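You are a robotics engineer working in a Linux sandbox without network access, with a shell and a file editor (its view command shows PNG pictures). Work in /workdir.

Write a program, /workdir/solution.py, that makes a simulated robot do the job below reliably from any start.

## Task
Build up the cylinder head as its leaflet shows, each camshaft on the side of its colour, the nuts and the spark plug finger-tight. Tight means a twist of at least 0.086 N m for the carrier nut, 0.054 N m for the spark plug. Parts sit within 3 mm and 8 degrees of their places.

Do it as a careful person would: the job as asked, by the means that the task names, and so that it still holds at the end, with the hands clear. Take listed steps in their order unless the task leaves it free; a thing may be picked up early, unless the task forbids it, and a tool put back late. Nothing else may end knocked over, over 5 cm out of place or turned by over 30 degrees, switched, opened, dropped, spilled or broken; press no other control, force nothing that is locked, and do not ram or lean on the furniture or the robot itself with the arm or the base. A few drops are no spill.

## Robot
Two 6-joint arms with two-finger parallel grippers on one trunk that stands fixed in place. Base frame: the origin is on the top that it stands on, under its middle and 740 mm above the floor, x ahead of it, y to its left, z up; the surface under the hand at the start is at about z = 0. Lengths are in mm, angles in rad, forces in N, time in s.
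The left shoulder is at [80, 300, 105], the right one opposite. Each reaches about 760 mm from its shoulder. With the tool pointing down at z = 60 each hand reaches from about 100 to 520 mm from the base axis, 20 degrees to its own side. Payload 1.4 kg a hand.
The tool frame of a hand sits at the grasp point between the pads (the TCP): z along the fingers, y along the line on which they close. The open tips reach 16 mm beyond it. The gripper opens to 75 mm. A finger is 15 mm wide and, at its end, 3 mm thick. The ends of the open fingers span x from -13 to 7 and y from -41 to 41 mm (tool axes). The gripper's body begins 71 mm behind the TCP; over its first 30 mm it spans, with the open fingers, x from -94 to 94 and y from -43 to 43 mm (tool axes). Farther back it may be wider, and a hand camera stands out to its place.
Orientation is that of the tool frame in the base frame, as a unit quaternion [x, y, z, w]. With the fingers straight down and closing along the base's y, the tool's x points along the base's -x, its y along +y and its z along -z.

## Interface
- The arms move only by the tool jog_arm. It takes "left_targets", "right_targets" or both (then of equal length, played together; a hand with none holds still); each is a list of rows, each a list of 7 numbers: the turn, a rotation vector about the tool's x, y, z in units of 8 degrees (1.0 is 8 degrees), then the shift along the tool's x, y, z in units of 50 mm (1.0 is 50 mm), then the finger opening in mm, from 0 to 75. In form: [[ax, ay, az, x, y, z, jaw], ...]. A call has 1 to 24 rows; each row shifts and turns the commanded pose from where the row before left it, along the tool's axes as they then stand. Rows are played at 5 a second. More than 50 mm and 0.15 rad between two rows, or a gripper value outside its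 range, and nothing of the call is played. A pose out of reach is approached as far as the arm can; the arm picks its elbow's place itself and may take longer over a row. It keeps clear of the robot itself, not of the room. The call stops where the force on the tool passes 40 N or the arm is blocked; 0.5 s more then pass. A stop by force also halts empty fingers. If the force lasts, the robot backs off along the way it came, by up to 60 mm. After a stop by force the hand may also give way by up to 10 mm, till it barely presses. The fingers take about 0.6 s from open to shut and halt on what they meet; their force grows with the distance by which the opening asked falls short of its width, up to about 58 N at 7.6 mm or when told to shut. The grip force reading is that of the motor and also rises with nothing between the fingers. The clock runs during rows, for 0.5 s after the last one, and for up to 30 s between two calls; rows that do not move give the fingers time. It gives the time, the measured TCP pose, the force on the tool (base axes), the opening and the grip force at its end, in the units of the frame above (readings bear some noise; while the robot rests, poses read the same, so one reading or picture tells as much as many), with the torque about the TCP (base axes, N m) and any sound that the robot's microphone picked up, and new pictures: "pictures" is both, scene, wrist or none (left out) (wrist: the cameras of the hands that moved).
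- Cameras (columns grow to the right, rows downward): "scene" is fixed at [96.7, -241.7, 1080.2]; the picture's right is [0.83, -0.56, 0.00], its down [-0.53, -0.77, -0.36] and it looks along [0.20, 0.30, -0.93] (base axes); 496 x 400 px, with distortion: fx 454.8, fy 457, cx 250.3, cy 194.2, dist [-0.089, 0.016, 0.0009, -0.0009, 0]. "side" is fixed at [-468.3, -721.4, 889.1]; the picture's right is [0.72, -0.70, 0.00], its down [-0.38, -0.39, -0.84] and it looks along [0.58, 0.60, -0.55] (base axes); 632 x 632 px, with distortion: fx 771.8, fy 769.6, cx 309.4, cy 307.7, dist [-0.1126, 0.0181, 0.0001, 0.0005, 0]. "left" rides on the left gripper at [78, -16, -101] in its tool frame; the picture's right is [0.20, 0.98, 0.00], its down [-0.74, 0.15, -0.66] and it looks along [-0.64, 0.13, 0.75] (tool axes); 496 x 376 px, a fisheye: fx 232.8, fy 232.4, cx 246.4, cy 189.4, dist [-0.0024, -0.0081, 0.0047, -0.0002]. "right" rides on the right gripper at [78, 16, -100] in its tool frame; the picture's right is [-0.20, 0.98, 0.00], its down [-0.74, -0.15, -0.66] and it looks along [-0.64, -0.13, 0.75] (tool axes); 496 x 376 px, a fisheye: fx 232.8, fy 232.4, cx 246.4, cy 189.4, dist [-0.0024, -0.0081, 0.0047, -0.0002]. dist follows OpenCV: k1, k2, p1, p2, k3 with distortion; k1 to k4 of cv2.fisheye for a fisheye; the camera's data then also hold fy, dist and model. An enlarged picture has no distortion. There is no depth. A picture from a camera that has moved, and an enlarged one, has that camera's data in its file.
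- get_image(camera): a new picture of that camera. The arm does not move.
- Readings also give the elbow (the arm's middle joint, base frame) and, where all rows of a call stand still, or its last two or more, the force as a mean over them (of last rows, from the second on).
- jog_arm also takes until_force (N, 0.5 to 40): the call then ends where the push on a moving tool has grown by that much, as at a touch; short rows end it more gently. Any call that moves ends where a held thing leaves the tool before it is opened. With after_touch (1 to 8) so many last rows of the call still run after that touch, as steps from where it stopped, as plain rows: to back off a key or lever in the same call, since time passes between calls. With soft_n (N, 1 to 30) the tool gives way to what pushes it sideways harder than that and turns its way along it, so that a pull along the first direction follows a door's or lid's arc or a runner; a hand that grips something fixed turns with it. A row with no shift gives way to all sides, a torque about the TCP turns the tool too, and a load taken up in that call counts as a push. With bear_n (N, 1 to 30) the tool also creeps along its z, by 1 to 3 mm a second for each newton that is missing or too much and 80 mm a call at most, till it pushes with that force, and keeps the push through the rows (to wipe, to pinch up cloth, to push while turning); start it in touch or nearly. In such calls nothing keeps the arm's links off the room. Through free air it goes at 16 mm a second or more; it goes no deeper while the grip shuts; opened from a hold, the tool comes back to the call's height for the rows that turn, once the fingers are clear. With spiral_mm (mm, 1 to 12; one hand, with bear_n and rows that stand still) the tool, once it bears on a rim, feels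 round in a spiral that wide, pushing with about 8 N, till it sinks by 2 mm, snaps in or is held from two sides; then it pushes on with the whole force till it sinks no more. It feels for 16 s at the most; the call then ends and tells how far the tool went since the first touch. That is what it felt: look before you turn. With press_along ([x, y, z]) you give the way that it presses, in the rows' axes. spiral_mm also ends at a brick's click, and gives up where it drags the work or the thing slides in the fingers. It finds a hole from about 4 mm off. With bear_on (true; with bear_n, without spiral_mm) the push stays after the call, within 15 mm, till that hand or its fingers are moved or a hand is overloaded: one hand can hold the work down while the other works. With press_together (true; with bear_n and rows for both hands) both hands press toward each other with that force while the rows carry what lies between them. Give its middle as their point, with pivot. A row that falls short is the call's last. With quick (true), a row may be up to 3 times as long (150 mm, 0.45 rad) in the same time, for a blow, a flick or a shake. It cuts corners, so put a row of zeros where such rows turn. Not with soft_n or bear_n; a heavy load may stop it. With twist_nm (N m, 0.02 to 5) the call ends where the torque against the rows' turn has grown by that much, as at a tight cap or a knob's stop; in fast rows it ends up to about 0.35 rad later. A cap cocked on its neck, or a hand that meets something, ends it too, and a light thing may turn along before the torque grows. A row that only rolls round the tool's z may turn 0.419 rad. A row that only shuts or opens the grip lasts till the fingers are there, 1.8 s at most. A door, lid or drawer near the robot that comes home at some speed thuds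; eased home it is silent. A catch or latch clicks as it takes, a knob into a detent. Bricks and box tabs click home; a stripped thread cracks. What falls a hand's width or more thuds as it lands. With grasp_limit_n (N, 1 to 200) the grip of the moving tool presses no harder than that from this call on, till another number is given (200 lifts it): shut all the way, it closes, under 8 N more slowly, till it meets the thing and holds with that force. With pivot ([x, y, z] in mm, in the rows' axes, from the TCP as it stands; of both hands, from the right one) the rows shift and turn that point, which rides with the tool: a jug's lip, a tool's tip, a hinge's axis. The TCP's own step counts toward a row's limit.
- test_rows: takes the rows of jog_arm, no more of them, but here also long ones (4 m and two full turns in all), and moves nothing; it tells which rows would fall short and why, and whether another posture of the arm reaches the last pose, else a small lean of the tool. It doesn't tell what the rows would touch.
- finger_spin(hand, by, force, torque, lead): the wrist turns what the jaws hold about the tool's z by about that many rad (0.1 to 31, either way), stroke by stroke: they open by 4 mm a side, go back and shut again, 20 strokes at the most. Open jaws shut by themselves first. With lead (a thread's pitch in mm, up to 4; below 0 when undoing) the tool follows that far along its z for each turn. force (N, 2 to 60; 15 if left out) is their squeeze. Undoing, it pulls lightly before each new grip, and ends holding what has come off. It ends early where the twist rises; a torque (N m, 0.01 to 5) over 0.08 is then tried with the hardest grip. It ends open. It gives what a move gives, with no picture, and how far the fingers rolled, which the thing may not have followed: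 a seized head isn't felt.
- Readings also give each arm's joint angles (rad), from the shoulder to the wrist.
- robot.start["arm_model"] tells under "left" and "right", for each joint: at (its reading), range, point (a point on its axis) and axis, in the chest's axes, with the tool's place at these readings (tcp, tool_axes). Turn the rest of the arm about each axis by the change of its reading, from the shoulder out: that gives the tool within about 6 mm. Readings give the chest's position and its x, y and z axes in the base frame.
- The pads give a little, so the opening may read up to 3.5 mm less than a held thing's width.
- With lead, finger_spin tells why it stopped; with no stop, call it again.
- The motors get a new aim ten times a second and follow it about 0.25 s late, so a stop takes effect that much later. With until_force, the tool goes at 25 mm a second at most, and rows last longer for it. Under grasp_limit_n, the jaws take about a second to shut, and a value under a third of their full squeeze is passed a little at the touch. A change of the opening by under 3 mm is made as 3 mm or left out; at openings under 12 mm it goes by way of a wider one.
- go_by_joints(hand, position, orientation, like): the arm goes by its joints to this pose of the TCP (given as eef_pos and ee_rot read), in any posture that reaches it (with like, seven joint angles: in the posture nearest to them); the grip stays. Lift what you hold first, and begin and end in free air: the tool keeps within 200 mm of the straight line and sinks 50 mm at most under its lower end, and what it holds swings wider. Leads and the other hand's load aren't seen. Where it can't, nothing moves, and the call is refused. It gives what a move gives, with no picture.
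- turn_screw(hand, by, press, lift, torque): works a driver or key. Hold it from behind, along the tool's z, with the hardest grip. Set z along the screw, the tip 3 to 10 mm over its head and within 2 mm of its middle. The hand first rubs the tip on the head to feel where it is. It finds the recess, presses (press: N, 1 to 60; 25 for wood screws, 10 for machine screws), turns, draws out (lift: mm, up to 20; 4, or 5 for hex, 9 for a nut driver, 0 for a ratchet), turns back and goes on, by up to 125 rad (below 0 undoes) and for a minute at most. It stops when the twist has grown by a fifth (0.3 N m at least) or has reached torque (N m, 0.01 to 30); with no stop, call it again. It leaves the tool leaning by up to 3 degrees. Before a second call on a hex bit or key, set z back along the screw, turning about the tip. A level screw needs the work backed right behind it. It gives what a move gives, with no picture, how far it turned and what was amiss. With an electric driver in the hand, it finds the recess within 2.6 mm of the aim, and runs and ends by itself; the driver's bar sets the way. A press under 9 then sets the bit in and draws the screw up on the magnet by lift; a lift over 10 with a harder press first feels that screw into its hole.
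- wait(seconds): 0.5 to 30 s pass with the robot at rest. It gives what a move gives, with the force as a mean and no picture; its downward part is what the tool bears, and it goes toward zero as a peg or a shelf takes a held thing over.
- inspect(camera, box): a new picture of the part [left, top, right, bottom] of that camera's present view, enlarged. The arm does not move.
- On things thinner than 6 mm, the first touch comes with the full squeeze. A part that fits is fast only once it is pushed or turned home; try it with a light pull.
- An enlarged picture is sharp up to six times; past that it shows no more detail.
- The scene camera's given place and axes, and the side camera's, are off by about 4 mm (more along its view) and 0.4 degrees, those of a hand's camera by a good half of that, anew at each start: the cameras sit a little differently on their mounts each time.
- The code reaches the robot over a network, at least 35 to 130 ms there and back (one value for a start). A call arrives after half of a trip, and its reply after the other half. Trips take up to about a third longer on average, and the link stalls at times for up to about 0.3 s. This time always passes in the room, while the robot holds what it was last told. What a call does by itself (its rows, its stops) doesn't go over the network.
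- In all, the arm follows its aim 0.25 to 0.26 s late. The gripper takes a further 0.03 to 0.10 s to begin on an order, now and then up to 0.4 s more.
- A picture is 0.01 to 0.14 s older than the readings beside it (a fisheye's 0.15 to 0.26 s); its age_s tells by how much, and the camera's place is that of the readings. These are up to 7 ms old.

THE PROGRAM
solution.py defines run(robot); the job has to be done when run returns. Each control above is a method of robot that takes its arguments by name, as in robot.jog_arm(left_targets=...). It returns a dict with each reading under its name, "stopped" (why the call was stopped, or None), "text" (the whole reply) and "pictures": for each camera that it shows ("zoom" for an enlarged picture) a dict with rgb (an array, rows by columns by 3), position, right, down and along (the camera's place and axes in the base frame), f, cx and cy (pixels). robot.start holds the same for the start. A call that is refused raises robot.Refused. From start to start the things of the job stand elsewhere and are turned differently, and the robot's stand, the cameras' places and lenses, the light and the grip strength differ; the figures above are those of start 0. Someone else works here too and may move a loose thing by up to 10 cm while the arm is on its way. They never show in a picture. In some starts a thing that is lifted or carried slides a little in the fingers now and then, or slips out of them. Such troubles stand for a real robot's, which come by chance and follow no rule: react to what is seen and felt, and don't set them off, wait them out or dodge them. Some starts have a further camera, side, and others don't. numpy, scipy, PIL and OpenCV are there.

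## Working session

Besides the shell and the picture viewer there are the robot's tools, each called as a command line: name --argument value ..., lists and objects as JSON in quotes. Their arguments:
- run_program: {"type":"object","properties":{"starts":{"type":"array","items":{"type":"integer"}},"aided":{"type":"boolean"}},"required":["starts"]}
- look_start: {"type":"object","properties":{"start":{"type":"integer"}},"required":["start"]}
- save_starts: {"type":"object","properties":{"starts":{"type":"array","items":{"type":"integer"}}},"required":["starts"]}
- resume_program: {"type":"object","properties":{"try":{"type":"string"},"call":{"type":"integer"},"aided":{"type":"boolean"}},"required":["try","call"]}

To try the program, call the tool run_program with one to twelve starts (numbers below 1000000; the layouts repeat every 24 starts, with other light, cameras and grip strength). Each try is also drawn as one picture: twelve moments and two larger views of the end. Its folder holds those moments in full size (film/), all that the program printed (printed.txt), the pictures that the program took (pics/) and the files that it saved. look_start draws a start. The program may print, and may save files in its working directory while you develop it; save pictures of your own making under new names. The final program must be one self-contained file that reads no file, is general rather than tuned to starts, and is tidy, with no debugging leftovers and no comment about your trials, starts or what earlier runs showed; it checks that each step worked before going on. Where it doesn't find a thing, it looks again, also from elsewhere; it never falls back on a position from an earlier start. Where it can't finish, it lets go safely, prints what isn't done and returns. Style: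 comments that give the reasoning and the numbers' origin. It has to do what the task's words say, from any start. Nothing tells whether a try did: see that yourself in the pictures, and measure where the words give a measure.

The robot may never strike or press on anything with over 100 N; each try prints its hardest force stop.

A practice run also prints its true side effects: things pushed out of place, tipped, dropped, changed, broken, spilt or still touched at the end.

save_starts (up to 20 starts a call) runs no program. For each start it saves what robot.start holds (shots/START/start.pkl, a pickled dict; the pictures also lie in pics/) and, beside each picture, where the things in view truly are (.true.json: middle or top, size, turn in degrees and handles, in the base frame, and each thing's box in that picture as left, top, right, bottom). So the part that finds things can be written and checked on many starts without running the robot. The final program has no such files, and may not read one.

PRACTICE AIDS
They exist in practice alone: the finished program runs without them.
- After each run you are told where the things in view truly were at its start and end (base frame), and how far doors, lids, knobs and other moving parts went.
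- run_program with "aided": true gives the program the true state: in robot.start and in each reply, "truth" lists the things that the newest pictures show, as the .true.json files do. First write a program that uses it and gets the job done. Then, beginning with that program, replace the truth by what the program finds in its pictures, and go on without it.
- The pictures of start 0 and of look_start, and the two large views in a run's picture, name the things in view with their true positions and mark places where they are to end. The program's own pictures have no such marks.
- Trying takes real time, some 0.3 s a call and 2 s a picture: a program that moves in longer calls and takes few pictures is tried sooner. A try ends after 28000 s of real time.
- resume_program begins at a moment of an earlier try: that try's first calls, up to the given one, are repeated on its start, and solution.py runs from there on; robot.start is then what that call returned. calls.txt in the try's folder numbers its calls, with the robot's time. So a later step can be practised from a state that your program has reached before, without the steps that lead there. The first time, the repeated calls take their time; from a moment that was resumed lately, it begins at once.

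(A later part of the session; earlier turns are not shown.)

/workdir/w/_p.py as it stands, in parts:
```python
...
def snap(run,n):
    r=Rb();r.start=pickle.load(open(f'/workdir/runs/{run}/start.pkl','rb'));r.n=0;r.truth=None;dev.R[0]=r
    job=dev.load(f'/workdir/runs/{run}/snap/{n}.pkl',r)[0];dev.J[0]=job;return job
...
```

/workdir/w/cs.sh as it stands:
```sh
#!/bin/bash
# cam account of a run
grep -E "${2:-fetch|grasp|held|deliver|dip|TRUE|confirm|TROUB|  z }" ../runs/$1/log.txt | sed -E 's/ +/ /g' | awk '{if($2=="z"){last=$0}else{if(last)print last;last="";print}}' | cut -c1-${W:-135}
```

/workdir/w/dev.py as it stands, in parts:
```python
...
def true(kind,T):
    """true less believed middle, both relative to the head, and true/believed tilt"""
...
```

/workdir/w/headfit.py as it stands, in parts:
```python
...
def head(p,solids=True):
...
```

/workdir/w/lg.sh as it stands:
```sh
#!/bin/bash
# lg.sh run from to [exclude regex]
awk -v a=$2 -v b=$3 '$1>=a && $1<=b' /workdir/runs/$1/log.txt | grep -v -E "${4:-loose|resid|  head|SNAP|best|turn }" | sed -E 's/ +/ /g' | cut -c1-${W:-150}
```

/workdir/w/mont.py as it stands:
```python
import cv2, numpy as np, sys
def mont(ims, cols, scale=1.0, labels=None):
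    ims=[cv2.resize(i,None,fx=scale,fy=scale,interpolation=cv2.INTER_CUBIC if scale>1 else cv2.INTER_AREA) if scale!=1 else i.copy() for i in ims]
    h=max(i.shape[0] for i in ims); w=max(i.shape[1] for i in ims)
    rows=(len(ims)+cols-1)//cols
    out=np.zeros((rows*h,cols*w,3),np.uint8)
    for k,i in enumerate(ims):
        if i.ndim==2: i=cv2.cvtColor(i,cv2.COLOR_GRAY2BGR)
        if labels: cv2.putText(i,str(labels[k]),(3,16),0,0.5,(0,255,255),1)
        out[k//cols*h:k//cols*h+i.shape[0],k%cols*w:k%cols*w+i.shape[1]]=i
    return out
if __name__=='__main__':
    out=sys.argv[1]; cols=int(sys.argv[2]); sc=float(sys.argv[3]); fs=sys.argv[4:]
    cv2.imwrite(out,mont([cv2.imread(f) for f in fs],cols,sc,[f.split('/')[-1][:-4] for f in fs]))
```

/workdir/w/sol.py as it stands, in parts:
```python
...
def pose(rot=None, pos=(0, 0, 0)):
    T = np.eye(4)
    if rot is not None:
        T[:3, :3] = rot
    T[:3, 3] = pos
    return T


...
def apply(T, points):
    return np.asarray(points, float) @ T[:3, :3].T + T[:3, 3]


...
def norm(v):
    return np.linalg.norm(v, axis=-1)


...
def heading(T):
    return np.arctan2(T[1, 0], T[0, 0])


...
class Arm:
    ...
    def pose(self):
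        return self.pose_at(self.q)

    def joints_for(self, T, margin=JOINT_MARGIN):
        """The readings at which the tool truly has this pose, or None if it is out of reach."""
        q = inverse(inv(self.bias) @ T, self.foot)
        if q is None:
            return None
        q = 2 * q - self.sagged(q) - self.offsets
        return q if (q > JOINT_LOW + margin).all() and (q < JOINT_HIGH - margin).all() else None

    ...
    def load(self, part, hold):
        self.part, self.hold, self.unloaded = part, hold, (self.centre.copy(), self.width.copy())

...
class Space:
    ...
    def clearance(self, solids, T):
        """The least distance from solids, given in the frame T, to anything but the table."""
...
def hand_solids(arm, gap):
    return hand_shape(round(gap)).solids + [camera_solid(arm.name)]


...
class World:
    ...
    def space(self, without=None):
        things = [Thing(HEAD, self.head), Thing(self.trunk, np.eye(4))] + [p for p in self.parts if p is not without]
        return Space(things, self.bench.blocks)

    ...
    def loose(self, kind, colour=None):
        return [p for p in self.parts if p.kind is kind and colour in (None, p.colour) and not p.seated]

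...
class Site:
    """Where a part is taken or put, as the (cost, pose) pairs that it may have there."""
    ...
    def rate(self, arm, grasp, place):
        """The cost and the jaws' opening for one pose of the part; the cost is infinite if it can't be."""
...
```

View /tmp/m.jpg

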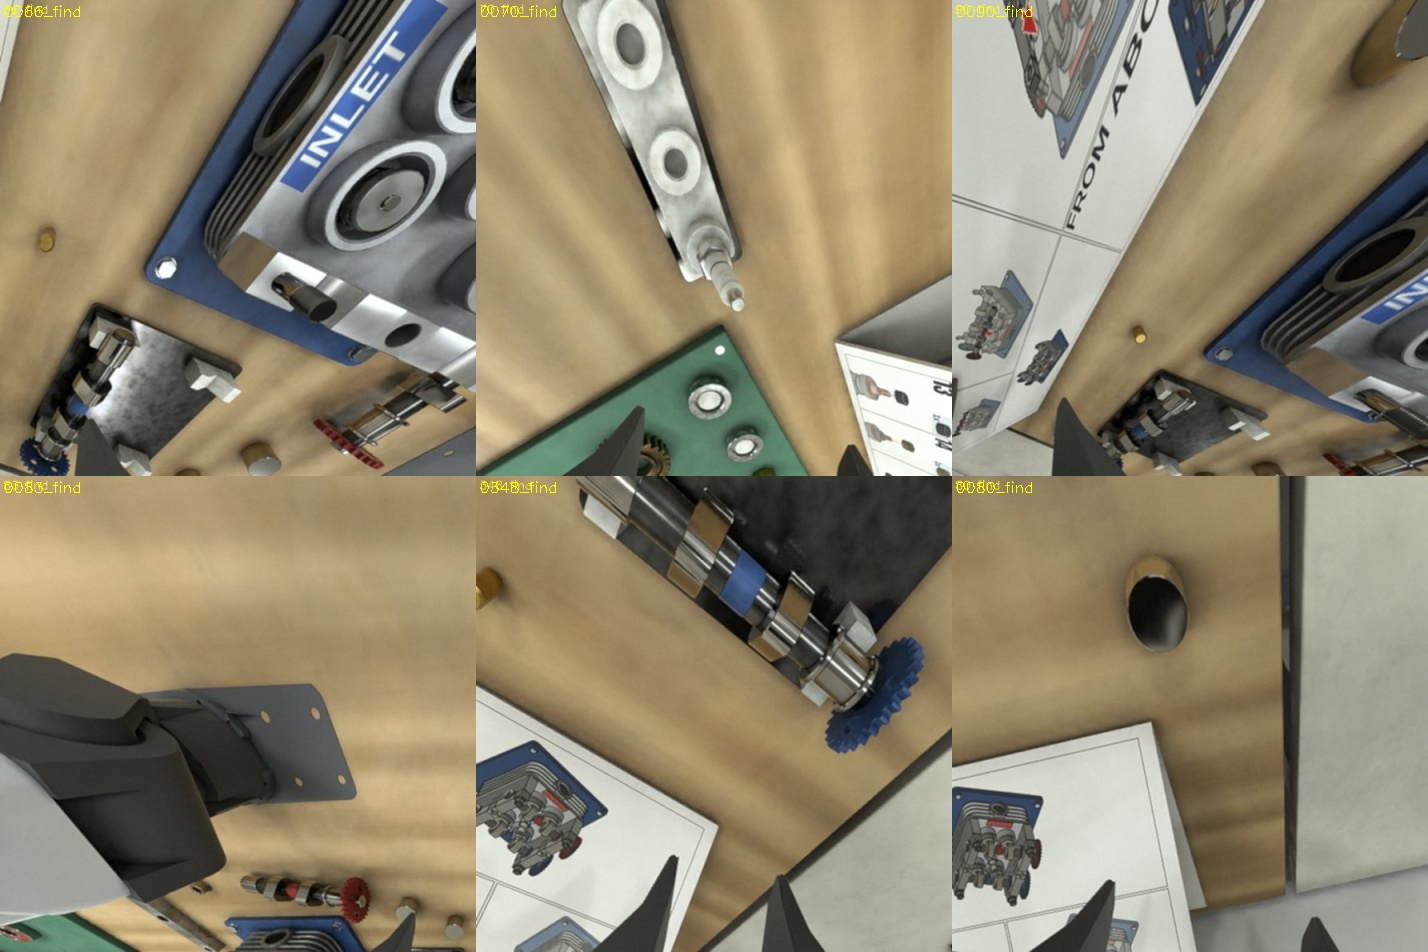

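```bash
cd /workdir/w; D=../runs/037_start5/pics; python3 mont.py /tmp/m.jpg 4 0.75 $D/011_scene.png $D/01[4-9]_zoom.png $D/02[0-3]_zoom.png
```

```text
(no output)
```

View /tmp/m.jpg

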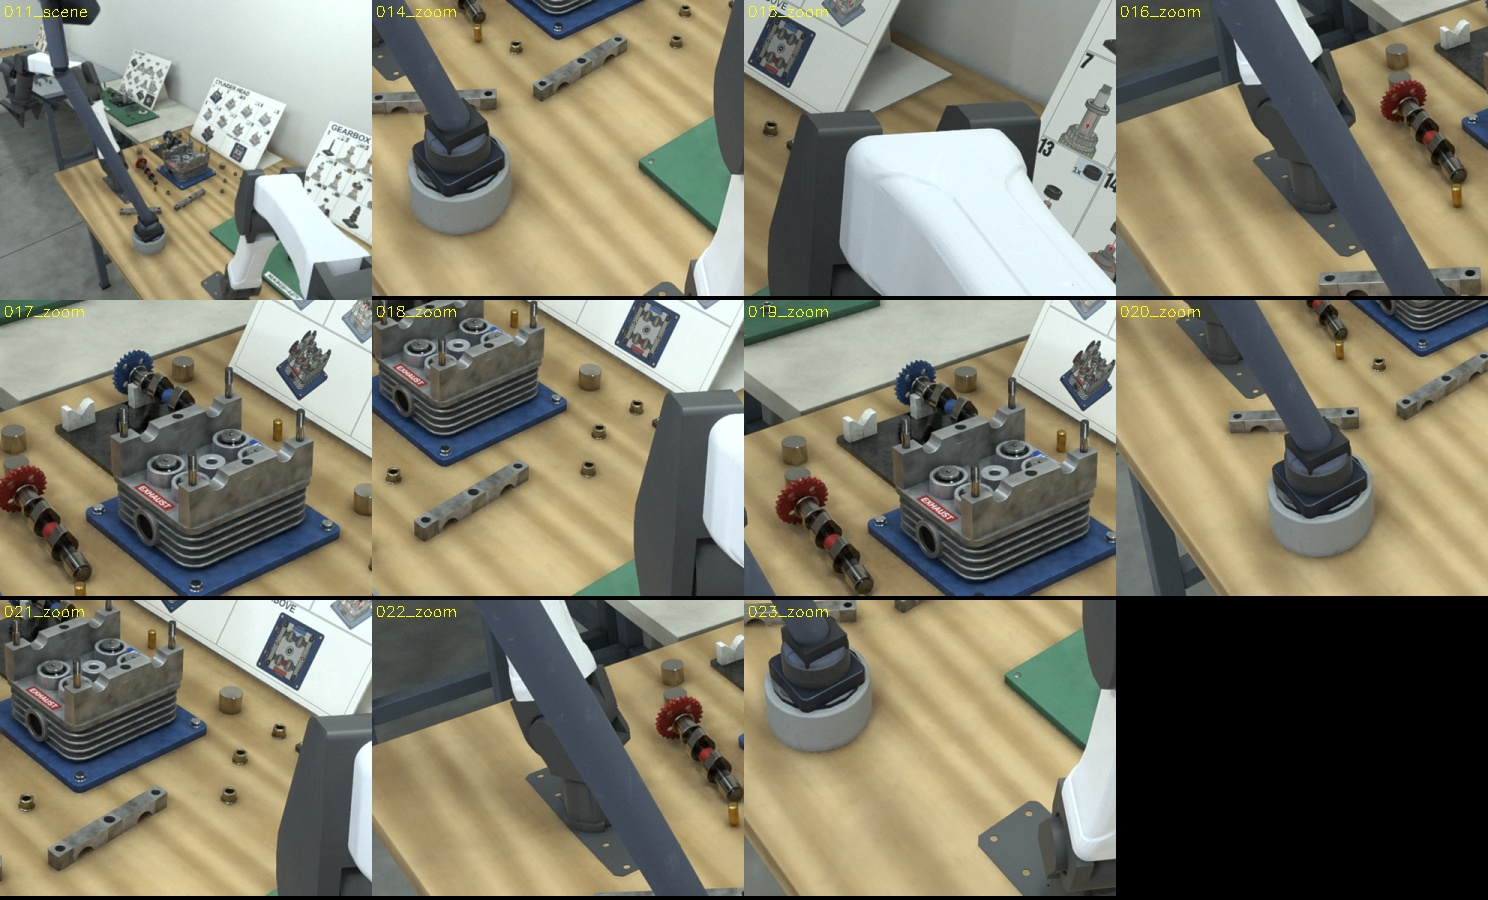

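```bash
cd /workdir/w; cat P; ls ../runs/037_start14/snap ../runs/037_start2/snap | tr '\n' ' '; ./P <<'EOF'
import glob
for run in ('037_start14','037_start2'):
    n=max(int(f.split('/')[-1][:-4]) for f in glob.glob(f'/workdir/runs/{run}/snap/[0-9]*.pkl'))
    job=snap(run,n);w=job.world
    p=w.loose(CARRIER)[0];print(run,p.middle,heading(p.pose)/DEG,'head',w.head[:3,3],'rel',apply(inv(w.head),p.middle))
    site=Site(w,p,[(0.0,p.pose@t) for t in CARRIER.turns],True,20.)
    for arm in job.arms:
        for g in CARRIER.grasps[:6]:
            for _,pl in site.places:
                T=pl@g.pose;q=arm.joints_for(T)
                if q is not None:
                    s=hand_solids(arm,25);print(arm.name,CARRIER.grasps.index(g),q.round(2),site.space.clearance(s,T),site.rate(arm,g,pl))
    for q in w.parts:
        if norm(q.middle-p.middle)<130: print(q.kind.name,q.middle)
EOF
```

```text
#!/bin/bash
# run a python snippet from stdin with sol's names, and snap(run,n) to load a job offline
cd /workdir/w; { cat <<'X'
import dev,sys,pickle,os,time,glob,sol
from sol import *
class Rb:
    class Refused(Exception): pass
    def test_rows(s,**k): return {'text':'every row'}
def snap(run,n):
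    r=Rb();r.start=pickle.load(open(f'/workdir/runs/{run}/start.pkl','rb'));r.n=0;r.truth=None;dev.R[0]=r
    job=dev.load(f'/workdir/runs/{run}/snap/{n}.pkl',r)[0];dev.J[0]=job;return job
sol.stuck=lambda *a:None
sol.log=lambda *a:None
sol.show=lambda *a:None
X
cat; } > /workdir/w/_p.py; python _p.py "$@"
../runs/037_start14/snap: 126.pkl 168.pkl 200.pkl 358.pkl 383.pkl 413.pkl 445.pkl 486.pkl 542.pkl 59.pkl 87.pkl  ../runs/037_start2/snap: 134.pkl 196.pkl 234.pkl 269.pkl 411.pkl 448.pkl 485.pkl 513.pkl 604.pkl 642.pkl 77.pkl 037_start14 [ 469.3 -210.8    9. ] 7.95852144038428 head [371.8  79.8  -0. ] rel [  97.4 -290.6    8. ]
right 0 [ 0.2  0.6  1.4  1.  -0.   0.1] -5.830074376232545 (inf, 0)
right 1 [ 0.2  0.5  1.6  0.8 -0.   0.1] -7.030937764394089 (inf, 0)
right 2 [0.2 0.3 1.8 0.5 0.  0.1] -8.830960353818341 (inf, 0)
right 3 [0.2 0.2 2.  0.3 0.  0.1] -9.615543489033797 (inf, 0)
right 4 [0.2 0.1 2.2 0.  0.  0.1] -10.304663855987968 (inf, 0)
right 5 [ 0.2  0.1  2.4 -0.2  0.1  0.1] -11.456535797454237 (inf, 0)
carrier [ 469.3 -210.8    9. ]
plug stand [468.  -95.7  12. ]
037_start2 [332.6 220.6   9. ] -0.1881629299249925 head [319.9 318.1   0. ] rel [ 13.2 -97.5   8.5]
left 0 [-0.2  0.1  2.1  0.8 -0.1 -0.2] -9.086656695261894 (inf, 0)
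left 1 [-0.3  0.   2.2  0.6 -0.1 -0.2] -9.058706579498079 (inf, 0)
left 2 [-0.3 -0.1  2.4  0.5 -0.1 -0.3] -7.695207999890641 (inf, 0)
left 3 [-0.3 -0.3  2.5  0.3 -0.2 -0.3] -10.273245710602993 (inf, 0)
left 4 [-0.4 -0.4  2.7  0.2 -0.3 -0.3] -10.273245710602993 (inf, 0)
left 5 [-0.4 -0.5  2.8 -0.  -0.3 -0.3] -10.273245710602993 (inf, 0)
carrier [332.6 220.6   9. ]
nut [273.2 144.2   5.5]
tappet [357.7 299.3  73.1]
tappet [281.7 299.7  73.1]
dowel [319.5 266.6  99.2]
carrier [319.7 266.2 107.2]
```

```bash
cd /workdir; cat src/45_space.py
```

```text
# ---------------------------------------------------------------------------
# Keeping clear of things, and ways through the free space.
# ---------------------------------------------------------------------------
class Thing:
    """A shape at a pose."""

    def __init__(self, shape, T):
        self.shape, self.pose = shape, T


class Space:
    """What a hand has to keep clear of: things as clouds of points, big plain ones as solids."""
    ENOUGH = 20.0                                 # clearances are not worked out beyond this

    def __init__(self, things, blocks):
        self.cloud = np.vstack([apply(t.pose, t.shape.skin) for t in things])
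        self.blocks = blocks

    def near(self, point, radius=330.0):
        part = Space.__new__(Space)
        part.cloud, part.blocks = self.cloud[norm(self.cloud - point) < radius], self.blocks
        return part

    def clearance(self, solids, T):
        """The least distance from solids, given in the frame T, to anything but the table."""
        corners = np.vstack([solid.corners for solid in solids])
        world = apply(T, corners)
        least = min([self.ENOUGH] + [block.distance(world).min() for block in self.blocks])
        points = self.cloud[self.cloud[:, 2] > world[:, 2].min() - least]
        points = apply(inv(T), points)
        points = points[((points > corners.min(axis=0) - least) & (points < corners.max(axis=0) + least)).all(axis=1)]
        for solid in solids:
            close = points[((points > solid.low - least) & (points < solid.high + least)).all(axis=1)]
            if len(close):
                least = min(least, solid.distance(close).min())
        return least


def hand_solids(arm, gap):
    return hand_shape(round(gap)).solids + [camera_solid(arm.name)]


def lowest(solids, T):
    return min(apply(T, solid.corners)[:, 2].min() for solid in solids)


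def moving_solids(arm):
    """The hand and what it holds, in the tool frame."""
    solids = hand_solids(arm, max(arm.gap, arm.jaw))
    if arm.part:
        solids = solids + [Solid(apply(arm.hold, arm.part.shape.corners))]
    return solids


def leant(arm, T, most=70 * DEG, margin=JOINT_MARGIN):
    """Joints for a pose, the tool leaning outward about its tips as far as the reach demands; None past most."""
    tips = apply(T, TIPS)
    frame = shift(*tips) @ rot_z(arm.azimuth(tips))
    for lean in np.arange(0, most + 1e-6, 2.5 * DEG):
        q = arm.joints_for(frame @ rot_y(-lean) @ inv(frame) @ T, margin)
        if q is not None:
            return q
    return None


def raised(arm, T, rise, back=0.0, spare=0.0, empty=True):
    """A pose raised and drawn back, or None. After the first 10 mm the tool may lean by 0.6 degrees a millimetre.

    Empty fingers rise in the plane of their pads, so as not to rub what lies between them.
    """
    up = unit(EZ - empty * T[2, 1] * T[:3, 1])
    q = leant(arm, shift(*up * rise) @ T @ shift(z=-back), 0.6 * DEG * max(rise + back - 10, 0) + spare,
              JOINT_MARGIN + 0.02 * (rise > 14))
    return None if q is None else arm.pose_at(q)


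def lifted(arm, T, rise, reaches=(0, np.inf)):
    """Joints for a pose raised by so much, and on the way drawn in or out to between two reaches."""
    azimuth, reach = arm.azimuth(T[:3, 3]), arm.reach(T[:3, 3])
    reach += np.clip(np.clip(reach, *reaches) - reach, -1.5 * rise, 1.5 * rise)
    return leant(arm, pose(T[:3, :3], arm.around(azimuth, reach, T[2, 3] + rise)))


def joint_lines(arm, marks, step):
    """Rows through some sets of joints, the first left out, so that the tool goes at most step mm in each."""
    rows = []
    for a, b in zip(marks, marks[1:]):
        poses = [forward(q, arm.base) for q in np.linspace(a, b, 5)]
        steps = np.array([to_step(inv(A) @ B) for A, B in zip(poses, poses[1:])])
        n = np.ceil(4 * max(norm(steps[:, :3]).max() / step, norm(steps[:, 3:]).max() / (step / 280)) - 1e-3)
        rows += list(np.linspace(a, b, int(n) + 1)[1:])
    return rows


def route(arm, goal, space):
    """Rows of joints to goal: up, across and down, no higher than it takes to pass over everything."""
    solids = moving_solids(arm)

    def room(q):
        T = arm.pose_at(q)
        return min(space.clearance(solids, T), lowest(solids, T))

    def climb(q, height, reaches):
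        T = arm.pose_at(q)
        rise = max(height - lowest(solids, T), 0)
        return [q] + [lifted(arm, T, z, reaches) for z in np.linspace(0, rise, math.ceil(rise / 45) + 1)[1:]]

    first, last = room(arm.q) - 1, room(goal) - 1
    # The arm trails a quick move by up to a centimetre; near its ends it goes slowly. Where
    # there is not that much room, it goes more slowly still. Close to the arm's foot the hand
    # had best move out as it rises, or it may meet the shoulder; far out it cannot rise much.
    for pace, reaches, height in itertools.product((1, 0.5, 0.2), ((230, np.inf), (0, np.inf), (230, 380)),
                                                   (0, 45, 75, 110, 145, 170, 200, 230)):
        up, down = climb(arm.q, height, reaches), climb(goal, height, reaches)[::-1]
        if any(q is None for q in up + down):
            continue
        legs = ((up, min(8 * pace, first), 24), ([up[-1], down[0]], 14 * pace, 36), (down, min(8 * pace, last), 20))
        if all(room(q) >= need for marks, need, _ in legs for q in joint_lines(arm, marks, 16 * max(pace, 0.5))):
            rows = [arm.q]
            for marks, _, step in legs:
                rows += joint_lines(arm, marks, step * max(pace, 0.35))
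                if len(rows) > 1 and len(marks) > 1:          # each leg eases out
                    rows.insert(-1, 0.3 * rows[-2] + 0.7 * rows[-1])
            if arm.allowed(rows[1:] or [goal]):
                return rows[1:] or [goal]
    stuck(arm, goal, space)  # DEV
    raise Trouble(f"the {arm.name} arm has no clear way")
```

```bash
cd /workdir/w; cat > /tmp/a.py <<'EOF'
import json,glob,numpy as np
seen={}
for s,h in ((0,(365,130)),(1,(365,80)),(3,(365,80)),(8,(365,380)),(10,(365,380)),(12,(365,380)),(14,(365,80)),(5,(315,230)),(2,(315,330))):
    for f in glob.glob(f'/workdir/shots/{s}/pics/*.true.json'):
        t=json.load(open(f));t=t['things'] if isinstance(t,dict) else t
        for x in t:
            c=np.array(x.get('centre',x.get('top',(0,0,0))))-(*h,0)
            if c[1]<-300 and not any(k in x['name'] for k in('carrier','dowel','plug')): seen.setdefault(x['name'],set()).add((tuple(c.round().astype(int).tolist()),tuple(x.get('size',()))))
for k,v in seen.items(): print(k,list(v)[:3])
EOF
python3 /tmp/a.py; ls ../runs/037_start14/pics | head -24 | tr '\n' ' '
```

```text
double sliding gear [((5, -460, 29), (50.0, 50.0, 34.0))]
large golden gear [((12, -365, 19), (59.0, 57.0, 14.0))]
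gearbox mainshaft [((0, -580, 104), (104.0, 104.0, 184.0))]
bronze bush [((90, -468, 20), (26.0, 26.0, 15.0))]
000_left.json 000_left.png 000_right.json 000_right.png 000_scene.json 000_scene.png 000_side.json 000_side.png 011_scene.json 011_scene.png 012_zoom.json 012_zoom.png 013_zoom.json 013_zoom.png 014_zoom.json 014_zoom.png 015_zoom.json 015_zoom.png 016_zoom.json 016_zoom.png 017_zoom.json 017_zoom.png 018_zoom.json 018_zoom.png 
```

```bash
cd /workdir/w; python3 - <<'EOF'
import json,glob,cv2,numpy as np
from mont import mont
fs=[]
for f in sorted(glob.glob('/workdir/runs/037_start14/pics/0[12]*_zoom.png')): fs.append(f)
ims=[cv2.imread(f) for f in fs]
g=[((i[...,1].astype(int)-i[...,2]>25)&(i[...,1].astype(int)-i[...,0]>10)).mean() for i in ims]
k=np.argsort(g)[::-1][:2]
a=cv2.imread('/workdir/runs/037_start14/pics/011_scene.png')
cv2.imwrite('/tmp/m.jpg',mont([a]+[ims[j] for j in k],3,1.0))
EOF
```

```text
(no output)
```

View /tmp/m.jpg

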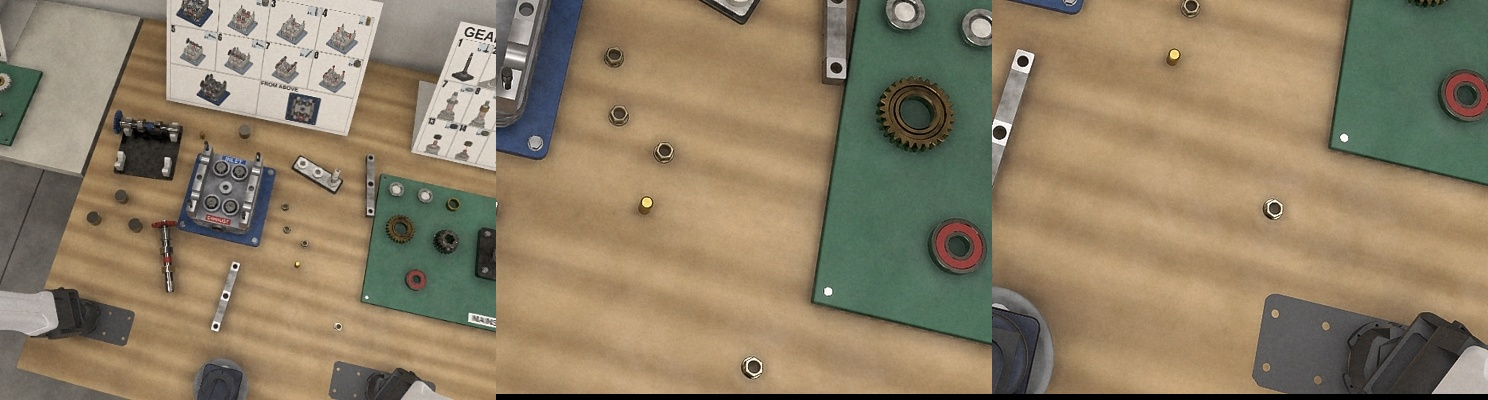

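```bash
cd /workdir/w; for s in 7 8 9 17; do echo == $s; grep -nE "STEP 1[1-4]|TROUBLE|STEP 4|STEP 5" ../runs/037_start$s/log.txt | cut -d: -f2 | cut -c1-50 | tr '\n' ';'; echo; done; W=140 ./cs.sh 037_start7 "deliver|aim|dip|TROUB|  z |held" | awk '$1>640' | head -64
```

```text
== 7
202 STEP 4 spark plug;374 STEP 5 dowel;874 STEP 11 nut;918 TROUBLE the nut did not go in;1045 STEP 12 nut;1172 STEP 13 nut;1215 TROUBLE the nut did not go in;1225 TROUBLE the nut did not go in;1350 STEP 14 nut;1385 TROUBLE the nut did not go in;1398 TROUBLE the nut did not go in;1422 TROUBLE the nut did not go in;1437 TROUBLE the nut did not go in;
== 8
52 TROUBLE the tappet is not where it was;232 STEP 4 spark plug;285 TROUBLE the spark plug did not go in;336 TROUBLE the spark plug did not go in;367 TROUBLE the spark plug did not go in;378 TROUBLE the spark plug did not go in;499 STEP 5 dowel;730 STEP 11 nut;797 TROUBLE the nut is not where it was;897 STEP 12 nut;1022 STEP 13 nut;1144 STEP 14 nut;
== 9
229 STEP 4 spark plug;409 STEP 5 dowel;704 STEP 11 nut;769 TROUBLE the nut did not go in;815 TROUBLE the fingers lost the nut;916 STEP 12 nut;1037 STEP 13 nut;1067 TROUBLE the nut did not go in;1077 TROUBLE the nut did not go in;1106 TROUBLE the nut is not where it was;1115 TROUBLE the nut is not where it was;1253 STEP 14 nut;
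== 17
134 TROUBLE the tappet is not where it was;183 STEP 4 spark plug;317 STEP 5 dowel;520 STEP 11 nut;632 STEP 12 nut;754 STEP 13 nut;884 STEP 14 nut;996 TROUBLE the nut did not screw home;
651 aim [0.75 0.49 -0.94] [-1.26 0.78 0.13]
662 aim [0.43 0.1 0.27] [-1.68 0.81 0.14]
663 dip 4.00 [-0.24 -2.21 -0.52] | T [38. 8. 98.] off [0.5 1.5 0.2] tilt 1/3
666 z side [-0.46 -1.24 1.98] | T [37. 8. 100.] off [-0.3 0.5 -0. ] tilt 3/3
679 held 0.53 0.36 27.50 [-0.27 0.05 -0.45 -0.2 0.15 -0.08] | T [28. 180. 51.] off [3.1 -0.6 0.5] tilt 2/2
679 deliver seat 1.52 0.00 -2.51
683 held 0.59 0.56 27.50 [-0.09 -0.01 0.4 -0.17 0. 0.07] | T [-40. 8. 128.] off [0. -0.2 0.2] tilt 2/3
691 aim [0.61 0.66 -0.7 ] [-0.17 -0.95 -0.02]
702 aim [0.29 0.13 -0.06] [-0.23 -0.93 0.27]
703 dip 4.00 [-0.11 -0.39 4.04] | T [-39. 8. 102.] off [-0.6 -0.3 -0.2] tilt 1/1
706 z side [0.35 0.89 1.29] | T [-39. 9. 99.] off [-1. -0.6 -0.3] tilt 4/4
722 held 0.53 0.34 27.50 [-0.49 -0.03 0.25 -0.41 -0.08 0.82] | T [-41. 7. 111.] off [-0.7 -1. 0.2] tilt 5/5
722 deliver seat 1.82 0.00 -2.51
724 held 0.53 0.54 27.50 [-0.04 -0.01 0.07 -0.06 -0.02 0.02] | T [-41. 7. 111.] off [-0.4 -0.9 0.6] tilt 5/5
730 aim [-0.08 0. 0.76] [0.42 -0.24 -0.04]
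731 dip 4.00 [-0.17 -0.2 3.18] | T [-38. 8. 102.] off [0.5 -0.5 0.7] tilt 2/2
734 z side [-0.4 0.48 1.25] | T [-39. 9. 100.] off [-0.3 -0.2 0.9] tilt 4/3
755 held 0.78 0.76 16.70 [-0.04 -0.14 0.07 0.51 0.13 -0.19] | T [-18. -202. 18.] off [1.7 0. 0.3] tilt 2/3
755 deliver seat 3.31 0.00 -0.01
759 held 0.84 0.84 16.70 [0.01 -0.03 -0.02 0.09 0.11 -0.03] | T [-1. -54. 171.] off [0.5 -0.5 0.3] tilt 2/1
764 aim [0.06 0.53 0.3 ] [-0.03 0.06 0.03]
767 aim [0.09 0.23 0.4 ] [-0.11 0.07 0.19]
768 dip 26.50 [-0. 0.36 25.84] | T [0. -52. 133.] off [-0.1 -0.4 0.2] tilt 1/1
777 z -5.00 [0.06 1.15 0.82] [0.7, 0.1, -0.2] | T [0. -51. 108.] off [-0. -0.1 0.2] tilt 1/0
801 held 0.84 0.69 16.70 [-0.67 -0.1 0.5 0.07 -0.06 -0.25] | T [-210. -40. 20.] off [1.3 -2.8 0.3] tilt 2/2
802 deliver [188. 60. 0.] 1.69 0.00 -0.00
805 held 0.77 0.76 16.70 [-0.16 -0.07 0.27 -0.15 -0.03 0.17] | T [-177. -21. 33.] off [1.4 -3.1 -0.4] tilt 1/1
810 z -2.50 [-1.19 0.24 0.8 ] [1.6, -1.4, 3.2] | T [-178. -23. 9.] off [3.2 -3.2 -0.8] tilt 0/0
831 held 0.74 0.67 16.50 [0.41 -0.11 -0.06 0.22 -0.49 -0.12] | T [-180. -20. 24.] off [1.3 2.1 -0.2] tilt 1/0
831 deliver seat 2.10 0.00 -0.01
835 held 0.72 0.71 16.50 [0.25 -0.13 -0.47 0.45 0.52 0.04] | T [0. 53. 162.] off [0.1 0.6 -0.4] tilt 0/0
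847 aim [-0.92 0.79 -1.29] [-0. -0.33 0.11]
858 aim [0.21 0.71 0.31] [0.02 -0.65 0.21]
860 aim [-0.01 0.24 0.34] [-0.05 -0.65 0.14]
861 dip 26.50 [0.25 0.17 27.89] | T [1. 52. 135.] off [0.5 -0. 0.1] tilt 2/2
870 z -5.00 [0.3 0.06 0.27] [-0.2, -0.1, 5.7] | T [0. 52. 107.] off [-0.3 -0.1 -0.3] tilt 0/0
901 held 0.73 0.36 12.10 [-0.48 0.16 -0.8 0.74 -0. 1.16] | T [8. -112. 20.] off [2.1 1.4 -0.9] tilt 1/1
901 deliver seat 6.11 120.00 0.02
905 held 0.80 0.72 12.10 [-0.04 -0.06 0.12 -1.49 -0.04 -2.47] | T [65. -51. 153.] off [2.2 0.6 -0.9] tilt 0/1
911 aim [-0.24 -0.47 0.77] [-0.05 -0.32 -1.23]
913 aim [-0.1 -0.39 0.77] [0.03 -0.22 -1.24]
914 dip 0.40 [0.6 1.06 6.37] | T [64. -51. 135.] off [2.4 -0.1 -1. ] tilt 1/0
916 z -6.60 [1.15 0.59 6.37] [-3.6, 2.0, 7.2] | T [64. -51. 135.] off [2. 0.4 -1. ] tilt 2/2
917 held 0.74 0.68 11.90 [0.07 0.2 0.15 1.43 -0.19 2.29] | T [64. -51. 135.] off [2. 0.3 -0.8] tilt 2/2
918 TROUBLE the nut did not go in
918 deliver seat 6.44 120.00 0.02
920 held 0.79 0.77 11.90 [0.01 -0.01 0.17 -0.8 -0.3 -1.33] | T [64. -52. 140.] off [1.9 -0.1 -0.5] tilt 1/0
932 aim [-0.36 -1.49 1.34] [0.44 0.9 -0.25]
941 aim [-0.19 -0.08 0.72] [0.14 0.47 1.65]
942 dip 0.40 [-0.78 -0.63 4.44] | T [62. -52. 134.] off [1.8 0.7 -0. ] tilt 1/0
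944 z -6.60 [-2.27 -1.35 -0.2 ] [1.9, -3.8, 9.1] | T [61. -52. 129.] off [2.3 1.3 -0.4] tilt 0/1
1066 held 0.77 0.39 11.90 [-1.45 -0.29 0.02 0.33 2.67 0.83] | T [169. 10. 26.] off [1.3 -0.1 -0. ] tilt 2/3
1066 deliver seat 1.72 120.00 0.05
1070 held 0.71 0.69 11.90 [0.11 0. 0. -1.56 0.29 -3.23] | T [-63. 57. 160.] off [2. 0.7 -0.8] tilt 3/0
1075 aim [-0.32 0.09 -0.41] [-0.73 -0.59 1.42]
1076 dip 0.40 [0.62 -0.63 5.22] | T [-59. 52. 134.] off [1.3 0.7 -0.8] tilt 4/1
1078 z -6.60 [-1.34 -1.67 0.54] [-3.2, 0.3, 6.3] | T [-61. 52. 129.] off [1.4 1.6 -1.1] tilt 0/1
1199 held 0.83 0.72 11.90 [0.19 -0.01 0.21 -0.23 0.09 -0.29] | T [150. -128. 26.] off [-0.4 0.8 0.9] tilt 0/0
1199 deliver seat 4.50 120.00 0.05
1204 held 0.85 0.85 11.90 [-1.02 0.2 1.52 0.55 0.22 0.65] | T [64. 51. 156.] off [1. 0.1 -1.4] tilt 1/1
1210 aim [-0.39 0.26 0.5 ] [-0.05 0.16 -0.95]
1211 dip 0.40 [0.38 -0.66 6.85] | T [64. 53. 135.] off [2.6 1.7 -1.4] tilt 0/0
1213 z -6.60 [2.93 0.2 7.04] [-1.0, -1.0, 8.2] | T [66. 53. 135.] off [2.2 0.8 -1.6] tilt 1/1
1214 held 0.80 0.83 11.90 [-0.36 0.62 0.6 1.54 0.32 1.86] | T [66. 53. 135.] off [1.9 0.1 -1.4] tilt 1/1
```

```bash
cd /workdir/w; W=140 ./lg.sh 037_start8 745 802 "loose|resid|  head|SNAP|best|look"; echo; W=140 ./lg.sh 037_start9 755 826 "loose|resid|  head|SNAP|best|look"
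```

```text
748 part 0.70 [2.2 -1.49 -2.57] [-0.02 -0.03 1.09] | T [-122. -97. 6.] off [-2. 0.3 3.1] tilt 0/0
750 part 0.70 [0.75 -0.36 -1.39] [0.05 0. -1.66] | T [-122. -97. 6.] off [-2.7 0.6 1.9] tilt 0/0
759 grasp [-3.03 -1.19 -1.07] gap 15.10 52.10
760 load [0. 0. 0. 0. 0. 0.]
761 held 0.77 0.52 15.10 [0.29 0.87 -0.3 -0.09 -2.86 -2.91] | T [-120. -94. 23.] off [-1.8 1.4 -0.1] tilt 1/3
761 deliver seat 3.55 120.00 -0.04
766 held 0.88 0.89 15.10 [0.2 -0.01 -0.37 0.03 -0.16 -0.19] | T [63. -54. 160.] off [1.8 -1.3 3.2] tilt 5/3
770 aim [-0.52 -0.91 -0.66] [-0.25 -0.1 0.22]
779 aim [0.19 0.14 0.96] [0.25 -0.3 1.43]
780 dip 0.40 [-0.35 -0.16 2.62] | T [63. -54. 136.] off [2.3 -1.9 3.8] tilt 3/1
781 z -3.10 [0.02 -0.48 1.85] [4.0, 1.4, 4.1] | T [63. -55. 135.] off [2. -2.5 3.5] tilt 2/0
782 z -6.60 [0.45 -0.61 1.48] [4.0, 0.0, 7.6] | T [63. -55. 135.] off [1.6 -2.4 3.9] tilt 2/1
783 unload [-0.13 -10.11 -6.06 5.7 -3.23 -0.11] [-0.08 5.68 1.79 0.93 2.49 -0.42]
784 TEXT heard: thud
785 risen [1.48 -0.23 10.33]
787 part 0.25 [-4.46 4.56 -0.09] [-0.01 -0. -12.57] | T [84. -142. 7.] off [28.4 -92.8 -124.5] tilt 100/1
792 part 0.24 [2.32 -3.86 0.27] [-0.05 -0. -15.36] | T [84. -142. 7.] off [21.7 -84.4 -124.8] tilt 100/1
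797 part 0.23 [-0.59 5.51 0.38] [0.04 0.01 15.05] | T [84. -142. 7.] off [24.6 -93.7 -124.9] tilt 100/1
797 TROUBLE the nut is not where it was
798 fetch nut [420. 137. 6.] left grasp 1 1.12 4.77
801 part 0.82 [-0.04 -0.43 1.63] [-0. 0.02 5.27] | T [58. -241. 6.] off [1.4 1.3 -1.3] tilt 0/0

764 aim [0.12 -0.81 -0.11] [-0.52 -1.09 -0.4 ]
765 dip 0.40 [1.25 1.38 5.64] | T [63. -48. 135.] off [0.6 2.7 -0.2] tilt 2/1
766 z -3.10 [0.61 2.28 6.67] [3.9, 2.4, 4.9] | T [63. -48. 135.] off [1.5 1.9 -1.3] tilt 1/2
767 z -6.60 [1.18 1.81 6.12] [-3.5, -2.6, 1.9] | T [63. -48. 135.] off [0.9 2.4 -0.7] tilt 1/2
768 held 0.92 0.81 11.70 [-0.67 -0.02 1.33 -0.11 -1.3 -0.16] | T [63. -48. 135.] off [0.9 1. -0.1] tilt 1/3
769 TROUBLE the nut did not go in
769 deliver seat 5.75 60.00 0.31
771 held 0.88 0.89 11.70 [-0.14 -0. 0.18 0.21 -0.07 0.38] | T [62. -51. 149.] off [0.5 0.2 -0.5] tilt 1/0
783 aim [0.41 -0.17 1.5 ] [-0.41 0.68 -0.66]
784 dip 0.40 [-0.94 -0.93 0.33] | T [61. -52. 129.] off [1. 0.9 -0.9] tilt 0/1
785 z -3.10 [-0.13 -1.71 0.31] [0.1, 0.0, 2.5] | T [61. -52. 129.] off [0.2 1.7 -0.9] tilt 0/0
786 unload [1.19 -15.81 -3.65 2.96 2.37 0.92] [-0.83 9.49 -1.23 1.78 -0.39 0.36]
788 risen [0.24 -0.16 9.86]
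790 part 0.90 [-0.74 0.12 0.08] [0.01 -0.2 -0.21] | T [61. -52. 129.] off [1.3 1.2 -1.5] tilt 0/1
790 confirm nut [0.25 -0.54 8.09] 0.76
790 tighten left grasp 4 7.72 120.00
808 turn 0 8.09 120.00 [0.06 -0.17 1.99] M 0.09 gap 12.10
815 turn 1 7.68 120.00 [-5.99 0.94 9.34] M 0.06 gap 0.00
815 TROUBLE the fingers lost the nut
817 tighten left grasp 4 7.93 120.00
```

```bash
cd /workdir/w; cat > zs.py <<'EOF'
import re,sys,glob,numpy as np
np.set_printoptions(precision=1,suppress=True,linewidth=200)
rows=[]
for d in sys.argv[1:]:
    cur=None
    for l in open(d+'/log.txt'):
        w=l.split();v=[np.array(x.split(),float) for x in re.findall(r'\[([-\d. e+]+)\]',l)]
        if w[1]=='fetch':
            name=w[2] if w[2]!='spark' else 'plug';cur=dict(run=d.split('start')[-1],kind=name,fix=0,at=v[0],n=0,arm='right' in l)
        elif cur and w[1]=='part' and 'held' not in cur: cur['fix']+=v[0][2];cur['n']+=1;cur['tz']=v[3][2] if len(v)>3 else np.nan
        elif cur and w[1]=='grasp': cur['gerr']=v[0]
        elif cur and w[1]=='held' and 'held' not in cur: cur['held']=v[0]
        elif cur and w[1]=='dip' and cur['at'][2]<60 and len(v)>2:
            cur['off']=v[2];rows.append(cur);cur=None
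        elif w[1]=='deliver' and w[2]!='seat': cur=None
for k in ('tappet','plug','dowel','camshaft','carrier','nut'):
    r=[x for x in rows if x['kind']==k];f=np.array([x['fix'] for x in r]);o=np.array([x['off'] for x in r]);h=np.array([x['held'][2] for x in r])
    print(k,len(r),'fix %.2f+-%.2f'%(f.mean(),f.std()),'off',o.mean(0),o.std(0),'corr(fix,offz) %.2f slope %.2f'%(np.corrcoef(f,o[:,2])[0,1],np.polyfit(f,o[:,2],1)[0]),'held dz %.2f'%h.std())
for run in dict.fromkeys(x['run'] for x in rows):
    print(run,' '.join('%s%+.1f/%+.1f'%(x['kind'][0] if x['kind']!='camshaft' else 'C',x['fix'],x['off'][2]) for x in rows if x['run']==run))
EOF
python3 zs.py ../runs/037_*
```

```text
tappet 48 fix -0.10+-1.60 off [-0.4  0.3  1.2] [1.8 4.9 0.5] corr(fix,offz) -0.03 slope -0.01 held dz 0.54
plug 11 fix 0.84+-1.45 off [-0.8  1.1  0.9] [1.6 3.8 1.3] corr(fix,offz) -0.02 slope -0.01 held dz 1.17
dowel 22 fix 0.17+-1.86 off [-0.9  1.1  0.7] [1.4 3.4 0.4] corr(fix,offz) -0.12 slope -0.03 held dz 0.43
camshaft 22 fix 0.09+-1.73 off [-0.4  0.2  0.1] [1.5 3.6 0.7] corr(fix,offz) -0.26 slope -0.10 held dz 0.55
carrier 19 fix 1.19+-1.99 off [-0.1  0.7  0.3] [1.2 2.7 0.4] corr(fix,offz) 0.06 slope 0.01 held dz 0.23
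nut 33 fix 1.95+-1.87 off [ 0.6  0.1 -0.1] [1.2 1.2 1.3] corr(fix,offz) -0.15 slope -0.11 held dz 1.05
0 t+0.1/+1.8 t-0.7/+1.9 t-0.8/+0.6 t+0.1/+1.3 p+1.4/+1.9 d+0.7/+1.4 d+2.5/+0.8 C+1.1/+0.3 C-0.8/+0.2 c+3.3/+0.5 c+1.6/+0.2 n+3.3/-0.3 n+1.2/-1.2 n+0.2/-1.9 n+3.9/+2.0
11 t+0.9/+0.4 t-0.9/+1.1 t+2.1/+2.4 t-0.9/+1.3 p+0.8/+2.7 d-0.8/+0.5 d+2.4/+0.7 C-0.4/+1.6 C+0.3/+1.0 c+2.4/+1.2
14 t-0.5/+1.0 t-1.9/+1.1 t-2.3/+1.4 t-2.0/+0.7 p+1.0/+2.0 d+2.3/+1.0 d-1.6/+0.5 C-1.8/-0.1 C+0.6/+0.8 c+1.8/+0.2
15 t-0.3/+0.7 t+0.7/+1.1 t-1.5/+1.3 t-1.5/+0.7 p+2.7/+1.2 d-0.5/+0.7 d+3.4/+0.3 C-1.8/+0.9 C-3.2/-0.3 c+2.1/+0.5 c+6.3/+0.0 n+3.8/-0.3 n+0.8/-1.1 n+4.8/-1.8 n+6.1/+0.0
16 t-1.3/+0.4 t-0.8/+1.3 t-1.9/+1.8 t-0.9/+0.6 p-2.2/+0.5 d+1.5/+0.3 d+4.4/+0.0 C-0.7/+0.5 C-0.0/-0.3 c+2.5/-0.1 c+3.3/-0.1 n-0.3/-1.0 n+5.0/+0.0 n+2.3/+0.8 n+5.6/+0.8
17 t+0.9/+1.7 t-0.3/+1.2 t+0.2/+0.4 t+4.8/+1.2 p+1.5/+0.4 d-0.9/+0.6 d-0.4/+1.0 C+3.7/-0.8 C+0.4/-1.1 c-0.8/+0.5 c+0.9/+0.2 n+1.0/+1.2 n+0.9/-0.1 n+1.0/-1.4 n+3.0/+1.8
2 t-0.1/+1.5 t+1.5/+1.2 t+3.4/+1.5 t+1.4/+0.2 p+1.4/+1.0 d-0.1/+0.4 d+0.7/+0.2 C+3.0/+0.3 C+1.5/-0.9 c+0.2/-0.3
20 t+0.1/+1.7 t+0.7/+0.4 t+2.9/+1.4 t+4.5/+0.5 p+1.4/-0.1 d-0.5/+1.2 d-0.4/+0.8 C+1.7/+0.3 C+2.2/-0.8 c-1.1/-0.3 c+2.2/+0.3 n+0.8/+0.9 n+1.2/-0.9 n+1.8/-0.1 n+1.8/+0.7
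5 t+0.3/+1.4 t+0.4/+1.6 t+0.8/+1.2 t+0.5/+1.2
7 t-2.1/+1.9 t-1.4/+1.7 t-1.6/+1.8 t-1.9/+0.5 p-1.9/+0.2 d-2.2/+1.1 d-3.6/-0.0 C-2.2/-0.1 C-1.3/-0.2 c-2.2/+0.2 c+1.0/+0.1 n+2.5/-1.0 n+1.1/-0.8 n+1.6/-1.4 n+1.8/+2.5
8 t+0.4/+1.0 t-0.2/+0.7 t-0.7/+1.5 t-0.9/+2.1 p+2.1/-2.4 d-0.5/+0.7 d-0.7/+1.5 C+1.0/-0.6 C+1.5/+0.4 c-0.4/-0.4 c-0.1/+0.5 n-4.0/+3.8 n+1.3/+0.2 n+2.0/-1.5 n+2.0/-0.9
9 t+0.1/+0.3 t-1.4/+0.8 t-2.2/+1.1 t-0.6/+1.2 p+1.0/+2.1 d-0.3/+0.4 d-1.6/+0.4 C-1.1/+0.1 C-1.6/+0.7 c+1.3/+1.2 c-1.8/+0.5 n-0.3/-0.2 n+1.4/+0.3 n+2.1/-1.4 n+2.9/-1.0 n+1.3/-1.4
```

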